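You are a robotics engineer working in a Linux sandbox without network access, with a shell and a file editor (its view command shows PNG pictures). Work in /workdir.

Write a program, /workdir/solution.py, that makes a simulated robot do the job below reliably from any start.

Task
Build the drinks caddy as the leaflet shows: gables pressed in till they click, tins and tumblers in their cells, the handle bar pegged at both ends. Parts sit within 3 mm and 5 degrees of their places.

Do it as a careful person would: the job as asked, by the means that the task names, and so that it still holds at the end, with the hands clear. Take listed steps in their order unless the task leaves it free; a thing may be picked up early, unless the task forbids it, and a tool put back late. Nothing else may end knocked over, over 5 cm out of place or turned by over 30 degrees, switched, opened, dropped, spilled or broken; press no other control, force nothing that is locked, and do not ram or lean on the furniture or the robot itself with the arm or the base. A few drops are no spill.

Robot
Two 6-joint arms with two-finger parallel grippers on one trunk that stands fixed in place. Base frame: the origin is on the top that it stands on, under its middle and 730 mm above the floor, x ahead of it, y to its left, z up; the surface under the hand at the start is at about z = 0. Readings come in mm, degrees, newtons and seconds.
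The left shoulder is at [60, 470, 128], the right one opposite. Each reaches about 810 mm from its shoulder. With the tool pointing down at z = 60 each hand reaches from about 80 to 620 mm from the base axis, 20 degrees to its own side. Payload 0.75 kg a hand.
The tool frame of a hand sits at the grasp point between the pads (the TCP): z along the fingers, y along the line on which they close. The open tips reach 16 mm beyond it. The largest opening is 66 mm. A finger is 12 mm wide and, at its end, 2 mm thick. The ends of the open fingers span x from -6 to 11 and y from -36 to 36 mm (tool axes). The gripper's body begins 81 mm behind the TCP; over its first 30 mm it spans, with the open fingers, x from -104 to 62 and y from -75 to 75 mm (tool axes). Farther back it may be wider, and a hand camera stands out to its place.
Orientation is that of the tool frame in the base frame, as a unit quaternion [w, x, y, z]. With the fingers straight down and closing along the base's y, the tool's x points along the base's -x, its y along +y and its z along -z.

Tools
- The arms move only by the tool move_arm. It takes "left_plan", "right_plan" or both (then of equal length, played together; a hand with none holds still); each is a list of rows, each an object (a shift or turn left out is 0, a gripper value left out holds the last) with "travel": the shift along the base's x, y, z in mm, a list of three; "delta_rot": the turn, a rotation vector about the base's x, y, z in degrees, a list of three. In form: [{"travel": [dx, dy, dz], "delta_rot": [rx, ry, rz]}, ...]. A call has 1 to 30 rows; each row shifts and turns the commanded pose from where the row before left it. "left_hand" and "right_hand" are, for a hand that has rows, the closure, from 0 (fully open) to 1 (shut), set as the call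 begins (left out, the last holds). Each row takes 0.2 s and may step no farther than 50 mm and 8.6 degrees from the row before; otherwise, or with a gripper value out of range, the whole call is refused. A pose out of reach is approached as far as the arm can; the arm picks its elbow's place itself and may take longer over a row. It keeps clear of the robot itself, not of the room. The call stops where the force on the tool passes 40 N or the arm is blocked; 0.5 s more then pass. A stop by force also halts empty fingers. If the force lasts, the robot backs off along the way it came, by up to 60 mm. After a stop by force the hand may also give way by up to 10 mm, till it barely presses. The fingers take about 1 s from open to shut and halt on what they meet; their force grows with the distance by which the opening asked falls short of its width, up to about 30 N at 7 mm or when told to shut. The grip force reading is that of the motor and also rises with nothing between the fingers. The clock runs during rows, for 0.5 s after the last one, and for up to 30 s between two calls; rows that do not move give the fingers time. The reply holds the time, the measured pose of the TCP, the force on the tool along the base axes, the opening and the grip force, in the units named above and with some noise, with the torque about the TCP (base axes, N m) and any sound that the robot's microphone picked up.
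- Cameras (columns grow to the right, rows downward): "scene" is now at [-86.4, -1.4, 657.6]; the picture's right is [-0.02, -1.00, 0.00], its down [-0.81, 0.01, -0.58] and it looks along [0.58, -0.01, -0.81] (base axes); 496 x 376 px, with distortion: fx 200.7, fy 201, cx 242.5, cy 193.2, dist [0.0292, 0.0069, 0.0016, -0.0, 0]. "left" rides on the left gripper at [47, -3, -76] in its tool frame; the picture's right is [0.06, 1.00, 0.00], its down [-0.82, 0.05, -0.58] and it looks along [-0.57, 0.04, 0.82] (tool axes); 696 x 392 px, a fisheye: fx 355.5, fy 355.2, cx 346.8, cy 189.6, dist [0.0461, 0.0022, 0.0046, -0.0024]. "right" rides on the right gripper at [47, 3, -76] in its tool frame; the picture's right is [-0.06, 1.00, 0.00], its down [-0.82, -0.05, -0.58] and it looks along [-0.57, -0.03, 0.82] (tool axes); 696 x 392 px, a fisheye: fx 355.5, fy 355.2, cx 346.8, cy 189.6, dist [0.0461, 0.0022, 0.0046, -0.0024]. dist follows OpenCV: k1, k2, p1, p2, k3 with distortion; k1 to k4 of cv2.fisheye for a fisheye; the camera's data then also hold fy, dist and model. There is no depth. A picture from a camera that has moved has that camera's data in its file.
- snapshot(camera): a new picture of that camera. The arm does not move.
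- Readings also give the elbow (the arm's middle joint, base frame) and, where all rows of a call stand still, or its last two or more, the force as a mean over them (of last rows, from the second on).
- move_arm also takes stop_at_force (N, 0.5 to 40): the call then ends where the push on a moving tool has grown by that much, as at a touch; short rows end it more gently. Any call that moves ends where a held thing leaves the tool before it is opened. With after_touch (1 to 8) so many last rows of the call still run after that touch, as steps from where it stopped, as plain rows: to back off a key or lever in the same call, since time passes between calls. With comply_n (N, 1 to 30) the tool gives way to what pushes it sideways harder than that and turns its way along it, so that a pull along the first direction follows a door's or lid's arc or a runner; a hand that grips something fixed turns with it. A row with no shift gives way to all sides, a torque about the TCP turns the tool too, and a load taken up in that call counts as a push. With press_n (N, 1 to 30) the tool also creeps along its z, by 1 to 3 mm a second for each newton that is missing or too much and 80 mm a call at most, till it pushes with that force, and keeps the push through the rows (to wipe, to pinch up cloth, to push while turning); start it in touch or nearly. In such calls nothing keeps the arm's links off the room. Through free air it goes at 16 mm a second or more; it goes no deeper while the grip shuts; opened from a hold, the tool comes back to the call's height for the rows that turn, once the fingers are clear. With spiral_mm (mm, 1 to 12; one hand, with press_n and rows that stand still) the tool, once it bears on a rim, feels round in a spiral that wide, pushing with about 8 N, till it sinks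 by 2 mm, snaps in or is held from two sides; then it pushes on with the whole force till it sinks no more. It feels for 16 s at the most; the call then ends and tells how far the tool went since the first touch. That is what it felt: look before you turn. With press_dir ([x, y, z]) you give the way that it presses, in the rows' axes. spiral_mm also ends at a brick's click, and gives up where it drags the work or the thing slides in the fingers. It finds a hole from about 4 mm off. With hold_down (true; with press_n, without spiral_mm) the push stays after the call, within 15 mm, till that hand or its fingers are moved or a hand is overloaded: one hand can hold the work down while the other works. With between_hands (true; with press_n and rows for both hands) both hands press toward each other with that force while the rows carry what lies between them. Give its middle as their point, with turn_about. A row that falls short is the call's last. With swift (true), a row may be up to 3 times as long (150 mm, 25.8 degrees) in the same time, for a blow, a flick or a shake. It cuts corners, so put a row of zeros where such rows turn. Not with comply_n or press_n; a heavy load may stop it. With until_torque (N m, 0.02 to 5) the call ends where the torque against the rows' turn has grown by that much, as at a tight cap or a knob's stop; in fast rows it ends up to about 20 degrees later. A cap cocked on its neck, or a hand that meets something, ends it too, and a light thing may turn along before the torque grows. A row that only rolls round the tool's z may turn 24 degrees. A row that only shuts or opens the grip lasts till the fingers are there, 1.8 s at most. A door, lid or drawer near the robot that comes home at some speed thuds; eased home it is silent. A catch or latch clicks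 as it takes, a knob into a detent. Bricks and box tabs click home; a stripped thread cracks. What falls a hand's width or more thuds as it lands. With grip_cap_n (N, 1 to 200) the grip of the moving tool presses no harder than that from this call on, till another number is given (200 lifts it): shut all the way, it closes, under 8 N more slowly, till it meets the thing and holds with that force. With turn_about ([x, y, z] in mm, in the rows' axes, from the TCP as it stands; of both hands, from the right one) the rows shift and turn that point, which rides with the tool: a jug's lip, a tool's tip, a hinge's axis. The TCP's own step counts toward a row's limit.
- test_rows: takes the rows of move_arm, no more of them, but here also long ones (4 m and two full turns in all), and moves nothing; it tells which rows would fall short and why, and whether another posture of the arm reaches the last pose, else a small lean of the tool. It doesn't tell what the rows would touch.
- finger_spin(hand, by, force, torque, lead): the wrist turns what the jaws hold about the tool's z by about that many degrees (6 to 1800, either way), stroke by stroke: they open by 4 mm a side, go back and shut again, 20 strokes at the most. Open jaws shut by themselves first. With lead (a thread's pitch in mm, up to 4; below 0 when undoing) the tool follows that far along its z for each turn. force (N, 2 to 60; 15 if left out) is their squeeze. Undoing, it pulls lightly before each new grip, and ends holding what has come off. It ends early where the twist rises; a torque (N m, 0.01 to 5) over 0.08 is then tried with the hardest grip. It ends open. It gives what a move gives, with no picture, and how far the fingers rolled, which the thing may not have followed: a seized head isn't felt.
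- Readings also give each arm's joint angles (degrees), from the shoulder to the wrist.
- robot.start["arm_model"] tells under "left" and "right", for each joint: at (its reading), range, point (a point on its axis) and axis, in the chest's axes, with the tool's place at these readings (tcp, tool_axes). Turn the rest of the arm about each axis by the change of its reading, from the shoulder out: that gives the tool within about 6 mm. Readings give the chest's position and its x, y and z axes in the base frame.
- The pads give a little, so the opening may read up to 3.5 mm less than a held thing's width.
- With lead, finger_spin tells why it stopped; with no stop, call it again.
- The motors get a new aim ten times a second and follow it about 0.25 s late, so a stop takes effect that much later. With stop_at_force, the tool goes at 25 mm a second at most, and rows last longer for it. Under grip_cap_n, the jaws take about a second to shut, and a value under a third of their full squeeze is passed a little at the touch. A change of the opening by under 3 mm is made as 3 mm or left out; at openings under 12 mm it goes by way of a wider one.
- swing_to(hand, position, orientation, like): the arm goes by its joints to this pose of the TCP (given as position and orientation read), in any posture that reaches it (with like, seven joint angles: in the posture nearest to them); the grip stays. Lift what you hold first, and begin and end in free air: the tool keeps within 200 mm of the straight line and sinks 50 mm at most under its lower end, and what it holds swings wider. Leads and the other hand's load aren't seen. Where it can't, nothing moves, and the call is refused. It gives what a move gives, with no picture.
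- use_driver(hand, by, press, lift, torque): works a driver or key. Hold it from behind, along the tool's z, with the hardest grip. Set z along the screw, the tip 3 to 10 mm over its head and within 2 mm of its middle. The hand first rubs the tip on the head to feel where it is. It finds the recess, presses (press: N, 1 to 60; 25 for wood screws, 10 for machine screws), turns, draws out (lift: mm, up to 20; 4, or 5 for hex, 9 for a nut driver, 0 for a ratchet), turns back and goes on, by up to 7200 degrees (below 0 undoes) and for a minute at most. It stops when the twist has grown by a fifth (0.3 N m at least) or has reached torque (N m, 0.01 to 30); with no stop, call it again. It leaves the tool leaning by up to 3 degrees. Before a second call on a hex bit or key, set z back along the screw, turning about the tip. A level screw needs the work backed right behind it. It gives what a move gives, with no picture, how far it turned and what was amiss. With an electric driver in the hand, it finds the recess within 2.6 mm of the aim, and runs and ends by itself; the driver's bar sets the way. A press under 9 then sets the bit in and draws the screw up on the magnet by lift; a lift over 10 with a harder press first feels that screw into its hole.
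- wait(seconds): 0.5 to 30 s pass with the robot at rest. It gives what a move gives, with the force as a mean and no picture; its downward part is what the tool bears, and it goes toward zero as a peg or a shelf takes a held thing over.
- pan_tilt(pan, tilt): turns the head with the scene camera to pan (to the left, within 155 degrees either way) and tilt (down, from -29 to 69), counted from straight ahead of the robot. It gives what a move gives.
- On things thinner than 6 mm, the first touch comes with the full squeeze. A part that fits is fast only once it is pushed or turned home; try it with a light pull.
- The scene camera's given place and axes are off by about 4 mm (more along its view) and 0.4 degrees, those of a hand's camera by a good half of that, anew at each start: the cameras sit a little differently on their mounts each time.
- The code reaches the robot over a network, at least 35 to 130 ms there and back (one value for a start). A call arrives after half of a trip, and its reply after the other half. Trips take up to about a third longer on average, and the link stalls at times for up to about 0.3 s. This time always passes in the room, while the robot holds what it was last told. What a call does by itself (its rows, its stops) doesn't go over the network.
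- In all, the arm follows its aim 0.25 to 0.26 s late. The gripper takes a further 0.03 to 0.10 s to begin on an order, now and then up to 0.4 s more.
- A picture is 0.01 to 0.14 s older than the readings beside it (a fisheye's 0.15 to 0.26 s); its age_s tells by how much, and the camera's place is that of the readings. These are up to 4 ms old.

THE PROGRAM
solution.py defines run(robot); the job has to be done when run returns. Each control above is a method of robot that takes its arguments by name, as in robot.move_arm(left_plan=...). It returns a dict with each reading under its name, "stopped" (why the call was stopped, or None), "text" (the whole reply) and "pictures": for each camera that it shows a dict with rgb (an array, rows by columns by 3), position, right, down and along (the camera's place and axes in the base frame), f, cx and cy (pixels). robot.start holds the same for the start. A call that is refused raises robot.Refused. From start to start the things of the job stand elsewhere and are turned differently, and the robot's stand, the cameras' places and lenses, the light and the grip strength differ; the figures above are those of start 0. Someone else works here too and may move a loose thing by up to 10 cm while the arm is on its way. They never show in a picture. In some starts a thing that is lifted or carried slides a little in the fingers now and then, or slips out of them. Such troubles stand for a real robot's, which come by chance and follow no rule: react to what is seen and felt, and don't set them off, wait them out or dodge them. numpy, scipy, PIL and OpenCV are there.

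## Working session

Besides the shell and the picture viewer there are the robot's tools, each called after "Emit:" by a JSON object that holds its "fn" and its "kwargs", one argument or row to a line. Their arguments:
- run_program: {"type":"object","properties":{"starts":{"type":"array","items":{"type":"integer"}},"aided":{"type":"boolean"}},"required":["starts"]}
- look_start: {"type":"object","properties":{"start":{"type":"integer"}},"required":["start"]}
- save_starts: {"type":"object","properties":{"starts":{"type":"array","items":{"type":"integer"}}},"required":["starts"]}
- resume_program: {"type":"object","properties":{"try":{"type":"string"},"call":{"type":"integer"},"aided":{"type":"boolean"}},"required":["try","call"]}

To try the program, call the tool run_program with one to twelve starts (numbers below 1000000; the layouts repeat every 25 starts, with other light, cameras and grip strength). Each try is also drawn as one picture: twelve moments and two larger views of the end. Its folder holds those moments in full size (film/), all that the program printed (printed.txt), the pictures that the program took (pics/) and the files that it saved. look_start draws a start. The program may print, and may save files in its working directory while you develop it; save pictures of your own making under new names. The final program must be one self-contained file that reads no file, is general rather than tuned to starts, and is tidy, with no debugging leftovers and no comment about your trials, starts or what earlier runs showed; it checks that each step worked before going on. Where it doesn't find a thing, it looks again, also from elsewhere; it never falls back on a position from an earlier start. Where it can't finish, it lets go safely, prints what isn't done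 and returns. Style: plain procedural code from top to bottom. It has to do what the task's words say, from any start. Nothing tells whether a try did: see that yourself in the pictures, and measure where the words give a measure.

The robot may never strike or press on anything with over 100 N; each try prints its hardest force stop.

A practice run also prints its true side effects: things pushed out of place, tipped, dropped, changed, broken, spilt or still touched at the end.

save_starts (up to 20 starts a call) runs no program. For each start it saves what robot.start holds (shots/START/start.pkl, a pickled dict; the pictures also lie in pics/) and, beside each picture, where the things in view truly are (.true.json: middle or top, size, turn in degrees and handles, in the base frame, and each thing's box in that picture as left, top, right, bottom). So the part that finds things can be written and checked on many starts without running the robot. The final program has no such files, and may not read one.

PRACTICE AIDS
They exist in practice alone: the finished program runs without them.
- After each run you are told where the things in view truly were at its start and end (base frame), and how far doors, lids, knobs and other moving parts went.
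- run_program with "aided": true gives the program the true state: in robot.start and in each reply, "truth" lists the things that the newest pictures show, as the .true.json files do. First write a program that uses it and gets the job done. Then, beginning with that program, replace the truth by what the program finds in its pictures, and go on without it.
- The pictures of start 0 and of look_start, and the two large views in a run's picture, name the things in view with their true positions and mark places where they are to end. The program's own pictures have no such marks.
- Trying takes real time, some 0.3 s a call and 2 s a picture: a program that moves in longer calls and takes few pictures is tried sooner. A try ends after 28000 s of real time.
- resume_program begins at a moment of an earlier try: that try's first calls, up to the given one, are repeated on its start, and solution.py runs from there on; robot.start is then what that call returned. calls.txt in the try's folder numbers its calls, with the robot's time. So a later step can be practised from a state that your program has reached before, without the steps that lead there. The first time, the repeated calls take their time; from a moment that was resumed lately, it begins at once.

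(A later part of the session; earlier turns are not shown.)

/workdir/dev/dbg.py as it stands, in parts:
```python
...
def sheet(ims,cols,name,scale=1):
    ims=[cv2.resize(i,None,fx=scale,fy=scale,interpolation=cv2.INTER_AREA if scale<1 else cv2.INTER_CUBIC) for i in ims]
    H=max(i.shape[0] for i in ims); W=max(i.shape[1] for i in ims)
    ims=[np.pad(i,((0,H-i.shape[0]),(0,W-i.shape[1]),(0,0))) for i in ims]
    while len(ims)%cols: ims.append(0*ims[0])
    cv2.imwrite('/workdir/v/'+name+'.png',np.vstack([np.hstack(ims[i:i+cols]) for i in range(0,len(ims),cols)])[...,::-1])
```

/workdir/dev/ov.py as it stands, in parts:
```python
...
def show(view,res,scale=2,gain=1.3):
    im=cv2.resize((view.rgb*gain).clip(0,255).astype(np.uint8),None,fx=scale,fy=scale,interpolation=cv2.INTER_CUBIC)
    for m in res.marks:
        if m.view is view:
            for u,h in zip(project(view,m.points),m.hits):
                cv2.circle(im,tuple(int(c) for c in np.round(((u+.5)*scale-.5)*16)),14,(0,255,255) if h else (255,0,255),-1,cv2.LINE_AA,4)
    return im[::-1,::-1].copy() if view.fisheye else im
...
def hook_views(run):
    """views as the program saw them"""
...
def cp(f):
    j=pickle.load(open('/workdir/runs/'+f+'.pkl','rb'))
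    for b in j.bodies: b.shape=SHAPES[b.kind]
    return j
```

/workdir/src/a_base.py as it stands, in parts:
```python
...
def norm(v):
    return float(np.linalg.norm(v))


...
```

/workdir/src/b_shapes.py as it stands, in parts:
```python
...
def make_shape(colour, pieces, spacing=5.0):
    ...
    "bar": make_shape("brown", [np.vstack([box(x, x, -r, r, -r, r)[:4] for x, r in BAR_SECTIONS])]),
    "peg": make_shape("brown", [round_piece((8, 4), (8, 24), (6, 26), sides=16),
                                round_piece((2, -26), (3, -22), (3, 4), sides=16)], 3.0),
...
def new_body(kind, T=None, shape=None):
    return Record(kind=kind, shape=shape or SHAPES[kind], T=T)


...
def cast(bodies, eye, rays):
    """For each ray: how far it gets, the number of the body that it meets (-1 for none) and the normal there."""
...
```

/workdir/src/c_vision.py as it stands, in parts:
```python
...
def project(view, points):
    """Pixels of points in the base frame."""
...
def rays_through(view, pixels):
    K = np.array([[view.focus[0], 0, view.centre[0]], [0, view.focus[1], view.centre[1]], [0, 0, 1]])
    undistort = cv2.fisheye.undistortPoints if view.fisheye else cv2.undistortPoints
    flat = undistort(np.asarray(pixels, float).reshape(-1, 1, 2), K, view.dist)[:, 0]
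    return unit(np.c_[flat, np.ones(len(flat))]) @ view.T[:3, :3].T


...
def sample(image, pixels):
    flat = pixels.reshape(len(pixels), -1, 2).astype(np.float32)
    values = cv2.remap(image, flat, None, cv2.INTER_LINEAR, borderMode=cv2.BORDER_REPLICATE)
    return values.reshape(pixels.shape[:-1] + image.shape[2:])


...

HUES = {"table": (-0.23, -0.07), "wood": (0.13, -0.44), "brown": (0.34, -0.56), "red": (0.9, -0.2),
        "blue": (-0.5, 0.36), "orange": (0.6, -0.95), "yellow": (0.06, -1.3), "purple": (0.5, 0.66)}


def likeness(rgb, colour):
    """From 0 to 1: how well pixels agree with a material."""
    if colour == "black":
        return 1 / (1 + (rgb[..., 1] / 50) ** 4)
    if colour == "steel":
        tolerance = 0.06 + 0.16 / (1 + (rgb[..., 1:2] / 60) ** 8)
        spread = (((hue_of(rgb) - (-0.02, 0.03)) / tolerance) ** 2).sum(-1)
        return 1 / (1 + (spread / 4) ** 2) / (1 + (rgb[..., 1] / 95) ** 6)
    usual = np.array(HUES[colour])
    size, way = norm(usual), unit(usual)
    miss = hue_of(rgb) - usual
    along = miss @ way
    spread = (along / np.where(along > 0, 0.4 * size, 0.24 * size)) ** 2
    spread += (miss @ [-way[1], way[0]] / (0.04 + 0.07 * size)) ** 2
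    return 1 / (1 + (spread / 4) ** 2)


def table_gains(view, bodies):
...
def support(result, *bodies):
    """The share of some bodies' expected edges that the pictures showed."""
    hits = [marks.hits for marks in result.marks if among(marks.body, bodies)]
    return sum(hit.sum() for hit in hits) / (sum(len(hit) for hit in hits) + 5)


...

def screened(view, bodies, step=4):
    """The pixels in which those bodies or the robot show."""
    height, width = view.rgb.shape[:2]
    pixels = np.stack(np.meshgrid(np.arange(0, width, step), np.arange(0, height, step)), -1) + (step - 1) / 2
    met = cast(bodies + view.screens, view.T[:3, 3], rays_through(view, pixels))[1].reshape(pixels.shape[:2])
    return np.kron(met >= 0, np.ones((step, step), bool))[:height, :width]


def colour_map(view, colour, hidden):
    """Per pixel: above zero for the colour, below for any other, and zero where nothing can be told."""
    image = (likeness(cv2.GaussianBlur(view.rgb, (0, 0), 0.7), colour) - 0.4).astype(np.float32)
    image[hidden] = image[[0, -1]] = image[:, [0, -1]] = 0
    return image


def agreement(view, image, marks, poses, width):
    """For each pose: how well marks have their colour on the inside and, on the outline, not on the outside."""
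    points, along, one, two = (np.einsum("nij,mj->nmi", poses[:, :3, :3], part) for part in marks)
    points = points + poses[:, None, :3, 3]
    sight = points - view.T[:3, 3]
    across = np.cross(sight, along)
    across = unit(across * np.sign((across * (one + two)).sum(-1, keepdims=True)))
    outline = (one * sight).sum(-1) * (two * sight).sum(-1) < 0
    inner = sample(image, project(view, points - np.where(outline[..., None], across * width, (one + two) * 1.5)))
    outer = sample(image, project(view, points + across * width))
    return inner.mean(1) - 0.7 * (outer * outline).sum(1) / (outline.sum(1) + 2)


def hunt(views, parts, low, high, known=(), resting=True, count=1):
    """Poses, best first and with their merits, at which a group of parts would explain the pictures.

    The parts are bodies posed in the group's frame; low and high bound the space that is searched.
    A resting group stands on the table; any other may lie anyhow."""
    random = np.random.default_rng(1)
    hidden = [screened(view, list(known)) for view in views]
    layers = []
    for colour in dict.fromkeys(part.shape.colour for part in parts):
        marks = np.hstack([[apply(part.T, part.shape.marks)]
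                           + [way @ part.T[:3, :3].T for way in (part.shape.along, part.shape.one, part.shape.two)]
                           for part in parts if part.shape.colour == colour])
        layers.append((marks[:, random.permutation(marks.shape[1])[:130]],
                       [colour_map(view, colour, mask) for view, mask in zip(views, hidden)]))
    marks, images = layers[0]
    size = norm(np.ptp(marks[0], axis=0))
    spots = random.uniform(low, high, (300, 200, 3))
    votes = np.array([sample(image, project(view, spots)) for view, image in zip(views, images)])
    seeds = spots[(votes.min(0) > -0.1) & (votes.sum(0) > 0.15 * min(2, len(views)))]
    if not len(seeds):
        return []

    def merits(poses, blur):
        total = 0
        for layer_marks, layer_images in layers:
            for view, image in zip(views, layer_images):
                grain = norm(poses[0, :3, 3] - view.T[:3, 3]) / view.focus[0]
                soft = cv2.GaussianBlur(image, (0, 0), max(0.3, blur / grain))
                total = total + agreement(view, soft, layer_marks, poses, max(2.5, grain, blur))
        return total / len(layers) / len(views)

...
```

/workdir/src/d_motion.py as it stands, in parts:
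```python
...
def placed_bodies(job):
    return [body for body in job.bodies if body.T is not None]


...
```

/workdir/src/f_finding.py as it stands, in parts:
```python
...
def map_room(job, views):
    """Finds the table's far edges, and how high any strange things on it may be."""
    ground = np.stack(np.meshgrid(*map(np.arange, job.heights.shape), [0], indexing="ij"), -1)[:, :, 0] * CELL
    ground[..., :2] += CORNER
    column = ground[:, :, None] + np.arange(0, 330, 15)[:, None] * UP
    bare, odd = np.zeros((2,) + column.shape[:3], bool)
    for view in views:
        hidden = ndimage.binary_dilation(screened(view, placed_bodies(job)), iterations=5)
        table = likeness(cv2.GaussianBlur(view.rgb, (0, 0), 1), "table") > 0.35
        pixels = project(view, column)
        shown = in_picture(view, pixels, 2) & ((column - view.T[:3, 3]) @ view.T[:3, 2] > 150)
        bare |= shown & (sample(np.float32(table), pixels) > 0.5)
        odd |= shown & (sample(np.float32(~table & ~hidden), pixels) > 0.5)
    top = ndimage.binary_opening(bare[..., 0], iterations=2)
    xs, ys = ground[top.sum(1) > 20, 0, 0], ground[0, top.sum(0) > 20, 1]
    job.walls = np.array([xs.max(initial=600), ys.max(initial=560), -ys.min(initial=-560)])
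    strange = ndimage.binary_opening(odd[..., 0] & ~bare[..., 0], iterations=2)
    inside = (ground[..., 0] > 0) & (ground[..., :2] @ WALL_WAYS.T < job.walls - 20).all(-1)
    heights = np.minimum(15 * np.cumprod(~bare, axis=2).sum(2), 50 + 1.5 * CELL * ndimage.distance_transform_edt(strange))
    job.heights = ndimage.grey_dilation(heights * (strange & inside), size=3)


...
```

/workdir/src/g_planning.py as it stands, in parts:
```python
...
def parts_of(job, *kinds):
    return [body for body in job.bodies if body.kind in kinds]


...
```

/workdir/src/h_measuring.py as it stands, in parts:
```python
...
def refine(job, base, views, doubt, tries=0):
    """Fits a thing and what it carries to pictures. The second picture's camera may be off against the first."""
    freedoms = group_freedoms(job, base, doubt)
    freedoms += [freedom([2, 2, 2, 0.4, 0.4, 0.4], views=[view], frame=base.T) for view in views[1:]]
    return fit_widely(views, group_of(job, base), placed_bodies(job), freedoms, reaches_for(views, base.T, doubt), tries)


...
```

View /workdir/v/pg.png

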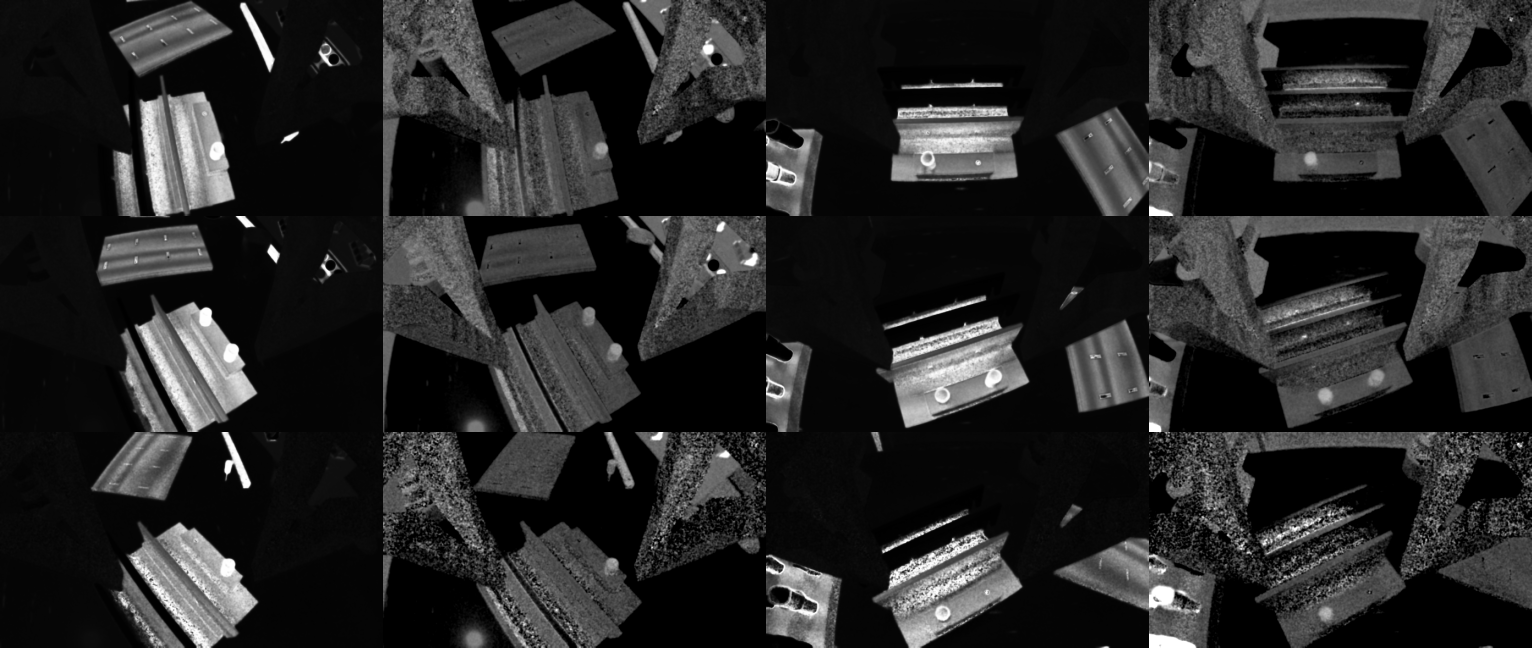

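```bash
cd /workdir && python - <<'EOF'
def sub(f,a,b,n=1):
    s=open('src/'+f).read(); assert s.count(a)>=1,(f,a); open('src/'+f,'w').write(s.replace(a,b) if n==0 else s.replace(a,b,n))
sub('c_vision.py','''    spread += (miss @ [-way[1], way[0]] / (0.04 + 0.07 * size)) ** 2
''','''    spread += (miss @ [-way[1], way[0]] / (0.04 + 0.07 * size)) ** 2
    if colour == "peg":
        spread += (np.minimum(0, miss @ [1, 0.35]) / 0.033) ** 2
''')
sub('c_vision.py','''"brown": (0.34, -0.56), "red": (0.9, -0.2),
        "blue"''','''"brown": (0.34, -0.56), "peg": (0.33, -0.54),
        "red": (0.9, -0.2), "blue"''')
sub('b_shapes.py','''"peg": make_shape("brown",''','''"peg": make_shape("peg",''')
sub('c_vision.py','''def screened(view, bodies, step=4):
    """The pixels in which those bodies or the robot show."""
    height, width = view.rgb.shape[:2]
    pixels = np.stack(np.meshgrid(np.arange(0, width, step), np.arange(0, height, step)), -1) + (step - 1) / 2
    met = cast(bodies + view.screens, view.T[:3, 3], rays_through(view, pixels))[1].reshape(pixels.shape[:2])
    return np.kron(met >= 0, np.ones((step, step), bool))[:height, :width]


def colour_map(view, colour, hidden):
    """Per pixel: above zero for the colour, below for any other, and zero where nothing can be told."""
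    image = (likeness(cv2.GaussianBlur(view.rgb, (0, 0), 0.7), colour) - 0.4).astype(np.float32)
    image[hidden] = image[[0, -1]] = image[:, [0, -1]] = 0
    return image


def agreement(view, image, marks, poses, width):''','''def expected_sight(view, bodies, step=3):
    """Per pixel: how far away those bodies or the robot show, and the colour that they have there."""
    height, width = view.rgb.shape[:2]
    pixels = np.stack(np.meshgrid(np.arange(0, width, step), np.arange(0, height, step)), -1) + (step - 1) / 2
    reach, met, _ = cast(bodies + view.screens, view.T[:3, 3], rays_through(view, pixels))
    colours = np.array([body.shape.colour for body in bodies + view.screens] + ["table"])[met]
    depth, colours = (layer.reshape(pixels.shape[:2]).repeat(step, 0).repeat(step, 1)[:height, :width]
                      for layer in (reach.astype(np.float32), colours))
    return Record(depth=depth, colours=colours)


def colour_map(view, colour, expected):
    """Per pixel: above zero for the colour, below for any other, and zero where nothing can be told."""
    image = (likeness(cv2.GaussianBlur(view.rgb, (0, 0), 0.7 + 0.5 * view.fisheye), colour) - 0.4).astype(np.float32)
    explained = np.isin(expected.colours, ["dark", colour, *LOOK_ALIKES.get(colour, ())])
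    image[explained] = image[[0, -1]] = image[:, [0, -1]] = 0
    return image


def agreement(view, image, depth, marks, poses, width):''')
sub('c_vision.py','''    inner = sample(image, project(view, points - np.where(outline[..., None], across * width, (one + two) * 1.5)))
    outer = sample(image, project(view, points + across * width))
    return inner.mean(1) - 0.7 * (outer * outline).sum(1) / (outline.sum(1) + 2)''','''    inside = project(view, points - np.where(outline[..., None], across * width, (one + two) * 1.5))
    shown = np.linalg.norm(sight, axis=-1) < sample(depth, inside) + 8
    inner, outer = sample(image, inside) * shown, sample(image, project(view, points + across * width)) * shown
    return inner.mean(1) - 0.7 * (outer * outline).sum(1) / (outline.sum(1) + 2)''')
sub('c_vision.py','''hidden = [screened(view, list(known)) for view in views]''','''sights = [expected_sight(view, list(known)) for view in views]''')
sub('c_vision.py','''[colour_map(view, colour, mask) for view, mask in zip(views, hidden)]''','''[colour_map(view, colour, sight) for view, sight in zip(views, sights)]''')
sub('c_vision.py','''            for view, image in zip(views, layer_images):''','''            for view, image, sight in zip(views, layer_images, sights):''')
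sub('c_vision.py','''agreement(view, soft, layer_marks''','''agreement(view, soft, sight.depth, layer_marks''')
sub('c_vision.py','''

def likeness(rgb, colour):''','''LOOK_ALIKES = {"wood": ("brown", "peg"), "brown": ("wood", "peg", "orange"), "peg": ("brown", "orange"),
               "steel": ("orange", "yellow", "purple")}


def likeness(rgb, colour):''')
sub('f_finding.py','screened(view, placed_bodies(job)), iter','expected_sight(view, placed_bodies(job)).colours != "table", iter')
EOF
grep -n "HUES = " -A4 src/c_vision.py
cat > dev/pg2.py <<'EOF'
from ov import *
import time
TRUE={'021_start26':[(381,-292,26),(265,-292,40)],'021_start40':[(278,-199,40),(295,-257,40)],'021_start44':[(375,-21,26),(299,-223,40)]}
ims=[]
for run in TRUE:
    V=[v for v in hook_views('/workdir/runs/'+run) if v.who=='look_from' and 42<v.call<47]
    job=cp(run+'/cp_42')
    for v in V: v.rgb=v.rgb.astype(np.float32)
    refine(job,job.racks[1],V,10,tries=5)
    peg=parts_of(job,'peg')[0]
    for t in TRUE[run]:
        t0=time.time(); spot=np.array(t)+[8,-6,0]; peg.T=None
        low, high = [spot[0] - 50, spot[1] - 50, 0], [spot[0] + 50, spot[1] + 50, 70]
        Ts=[v.T for v in V]
        for T,m in hunt(V,[new_body('peg',np.eye(4))],low,high,placed_bodies(job),resting=False,count=4):
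            peg.T=T; a=(T[:3,3].round(),T[:3,2].round(1))
            refine(job,peg,V,4); r=refine(job,peg,V,2)
            print(run,t,'%.2f'%m,*a,'->',peg.T[:3,3].round(),peg.T[:3,2].round(1),'%.2f %.2f'%(support(r,peg),r.firmness),sum(len(m.hits) for m in r.marks))
            for v,T in zip(V,Ts): v.T=T
        print(time.time()-t0)
    for v in V: ims.append((np.dstack([colour_map(v,'peg',expected_sight(v,[]))+.4]*3)*255).astype(np.uint8)[::-1,::-1])
sheet(ims,3,'pg',0.6)
EOF
export OMP_NUM_THREADS=1 OPENBLAS_NUM_THREADS=1; cd dev; python pg2.py
```

```text
58:HUES = {"table": (-0.23, -0.07), "wood": (0.13, -0.44), "brown": (0.34, -0.56), "peg": (0.33, -0.54),
59-        "red": (0.9, -0.2), "blue": (-0.5, 0.36), "orange": (0.6, -0.95), "yellow": (0.06, -1.3), "purple": (0.5, 0.66)}
60-LOOK_ALIKES = {"wood": ("brown", "peg"), "brown": ("wood", "peg", "orange"), "peg": ("brown", "orange"),
61-               "steel": ("orange", "yellow", "purple")}
62-
0.19521355628967285
021_start26 (265, -292, 40) 0.49 [ 257. -292.   75.] [ 0.1  0.2 -1. ] -> [ 257. -293.   75.] [ 0.1  0.2 -1. ] 0.33 0.06 80
021_start26 (265, -292, 40) 0.49 [ 259. -292.   45.] [0.1 0.2 1. ] -> [ 258. -291.   39.] [0.1 0.1 1. ] 0.59 0.36 83
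021_start26 (265, -292, 40) 0.37 [ 251. -303.   94.] [ 0.3  0.4 -0.9] -> [ 250. -303.   93.] [ 0.3  0.4 -0.9] 0.16 0.00 75
021_start26 (265, -292, 40) 0.25 [ 267. -280.   58.] [-0.5 -0.6 -0.6] -> [ 269. -278.   58.] [-0.6 -0.6 -0.6] 0.24 0.01 116
1.269573450088501
021_start40 (278, -199, 40) 0.56 [ 296. -256.   64.] [ 0. -0. -1.] -> [ 297. -254.   66.] [-0.1 -0.1 -1. ] 0.48 0.06 80
021_start40 (278, -199, 40) 0.53 [ 280. -194.   43.] [-0.  -0.2  1. ] -> [ 280. -196.   43.] [-0.1 -0.2  1. ] 0.61 0.17 82
021_start40 (278, -199, 40) 0.46 [ 289. -260.   81.] [ 0.3  0.2 -0.9] -> [ 290. -261.   79.] [ 0.4  0.2 -0.9] 0.34 0.08 89
021_start40 (278, -199, 40) 0.45 [ 274. -213.   69.] [ 0.2  0.7 -0.7] -> [ 274. -211.   72.] [ 0.3  0.7 -0.6] 0.31 0.10 98
1.3940308094024658
021_start40 (295, -257, 40) 0.60 [ 297. -257.   62.] [-0.1  0.1 -1. ] -> [ 297. -254.   66.] [-0.1 -0.1 -1. ] 0.49 0.12 80
021_start40 (295, -257, 40) 0.43 [ 302. -253.   80.] [-0.3 -0.2 -0.9] -> [ 298. -254.   72.] [-0.2 -0.2 -1. ] 0.39 0.10 84
021_start40 (295, -257, 40) 0.42 [ 286. -266.   81.] [ 0.4  0.5 -0.8] -> [ 288. -265.   78.] [ 0.4  0.5 -0.8] 0.37 0.17 98
021_start40 (295, -257, 40) 0.42 [ 294. -251.   37.] [ 0.2 -0.2  1. ] -> [ 295. -255.   38.] [0.1 0.  1. ] 0.77 0.56 77
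1.2125892639160156
021_start44 (375, -21, 26) 0.39 [374. -32.  57.] [ 0.2  0.7 -0.7] -> [373. -32.  55.] [ 0.3  0.7 -0.6] 0.50 0.16 25
021_start44 (375, -21, 26) 0.35 [386.  -2.  33.] [ 0.4  0.6 -0.7] -> [387.  -3.  33.] [ 0.4  0.7 -0.7] 0.57 0.02 18
021_start44 (375, -21, 26) 0.33 [410.  35.   4.] [ 0.3  0.7 -0.7] -> [406.  36.   3.] [ 0.2  0.7 -0.7] 0.41 0.07 17
021_start44 (375, -21, 26) 0.22 [362. -51.  68.] [ 0.4  0.5 -0.8] -> [363. -51.  68.] [ 0.4  0.6 -0.7] 0.24 0.01 45
1.37784743309021
021_start44 (299, -223, 40) 0.55 [ 302. -225.   69.] [-0.1  0.  -1. ] -> [ 303. -222.   67.] [-0.1 -0.1 -1. ] 0.48 0.14 80
021_start44 (299, -223, 40) 0.46 [ 304. -219.   42.] [-0.1 -0.3  0.9] -> [ 305. -216.   40.] [-0.1 -0.3  0.9] 0.44 0.03 82
021_start44 (299, -223, 40) 0.38 [ 292. -234.   82.] [ 0.3  0.5 -0.8] -> [ 293. -234.   79.] [ 0.4  0.5 -0.8] 0.33 0.11 93
021_start44 (299, -223, 40) 0.37 [ 287. -227.   46.] [0.8 0.2 0.6] -> [ 287. -228.   41.] [0.8 0.2 0.6] 0.27 0.14 127
1.308319330215454
```

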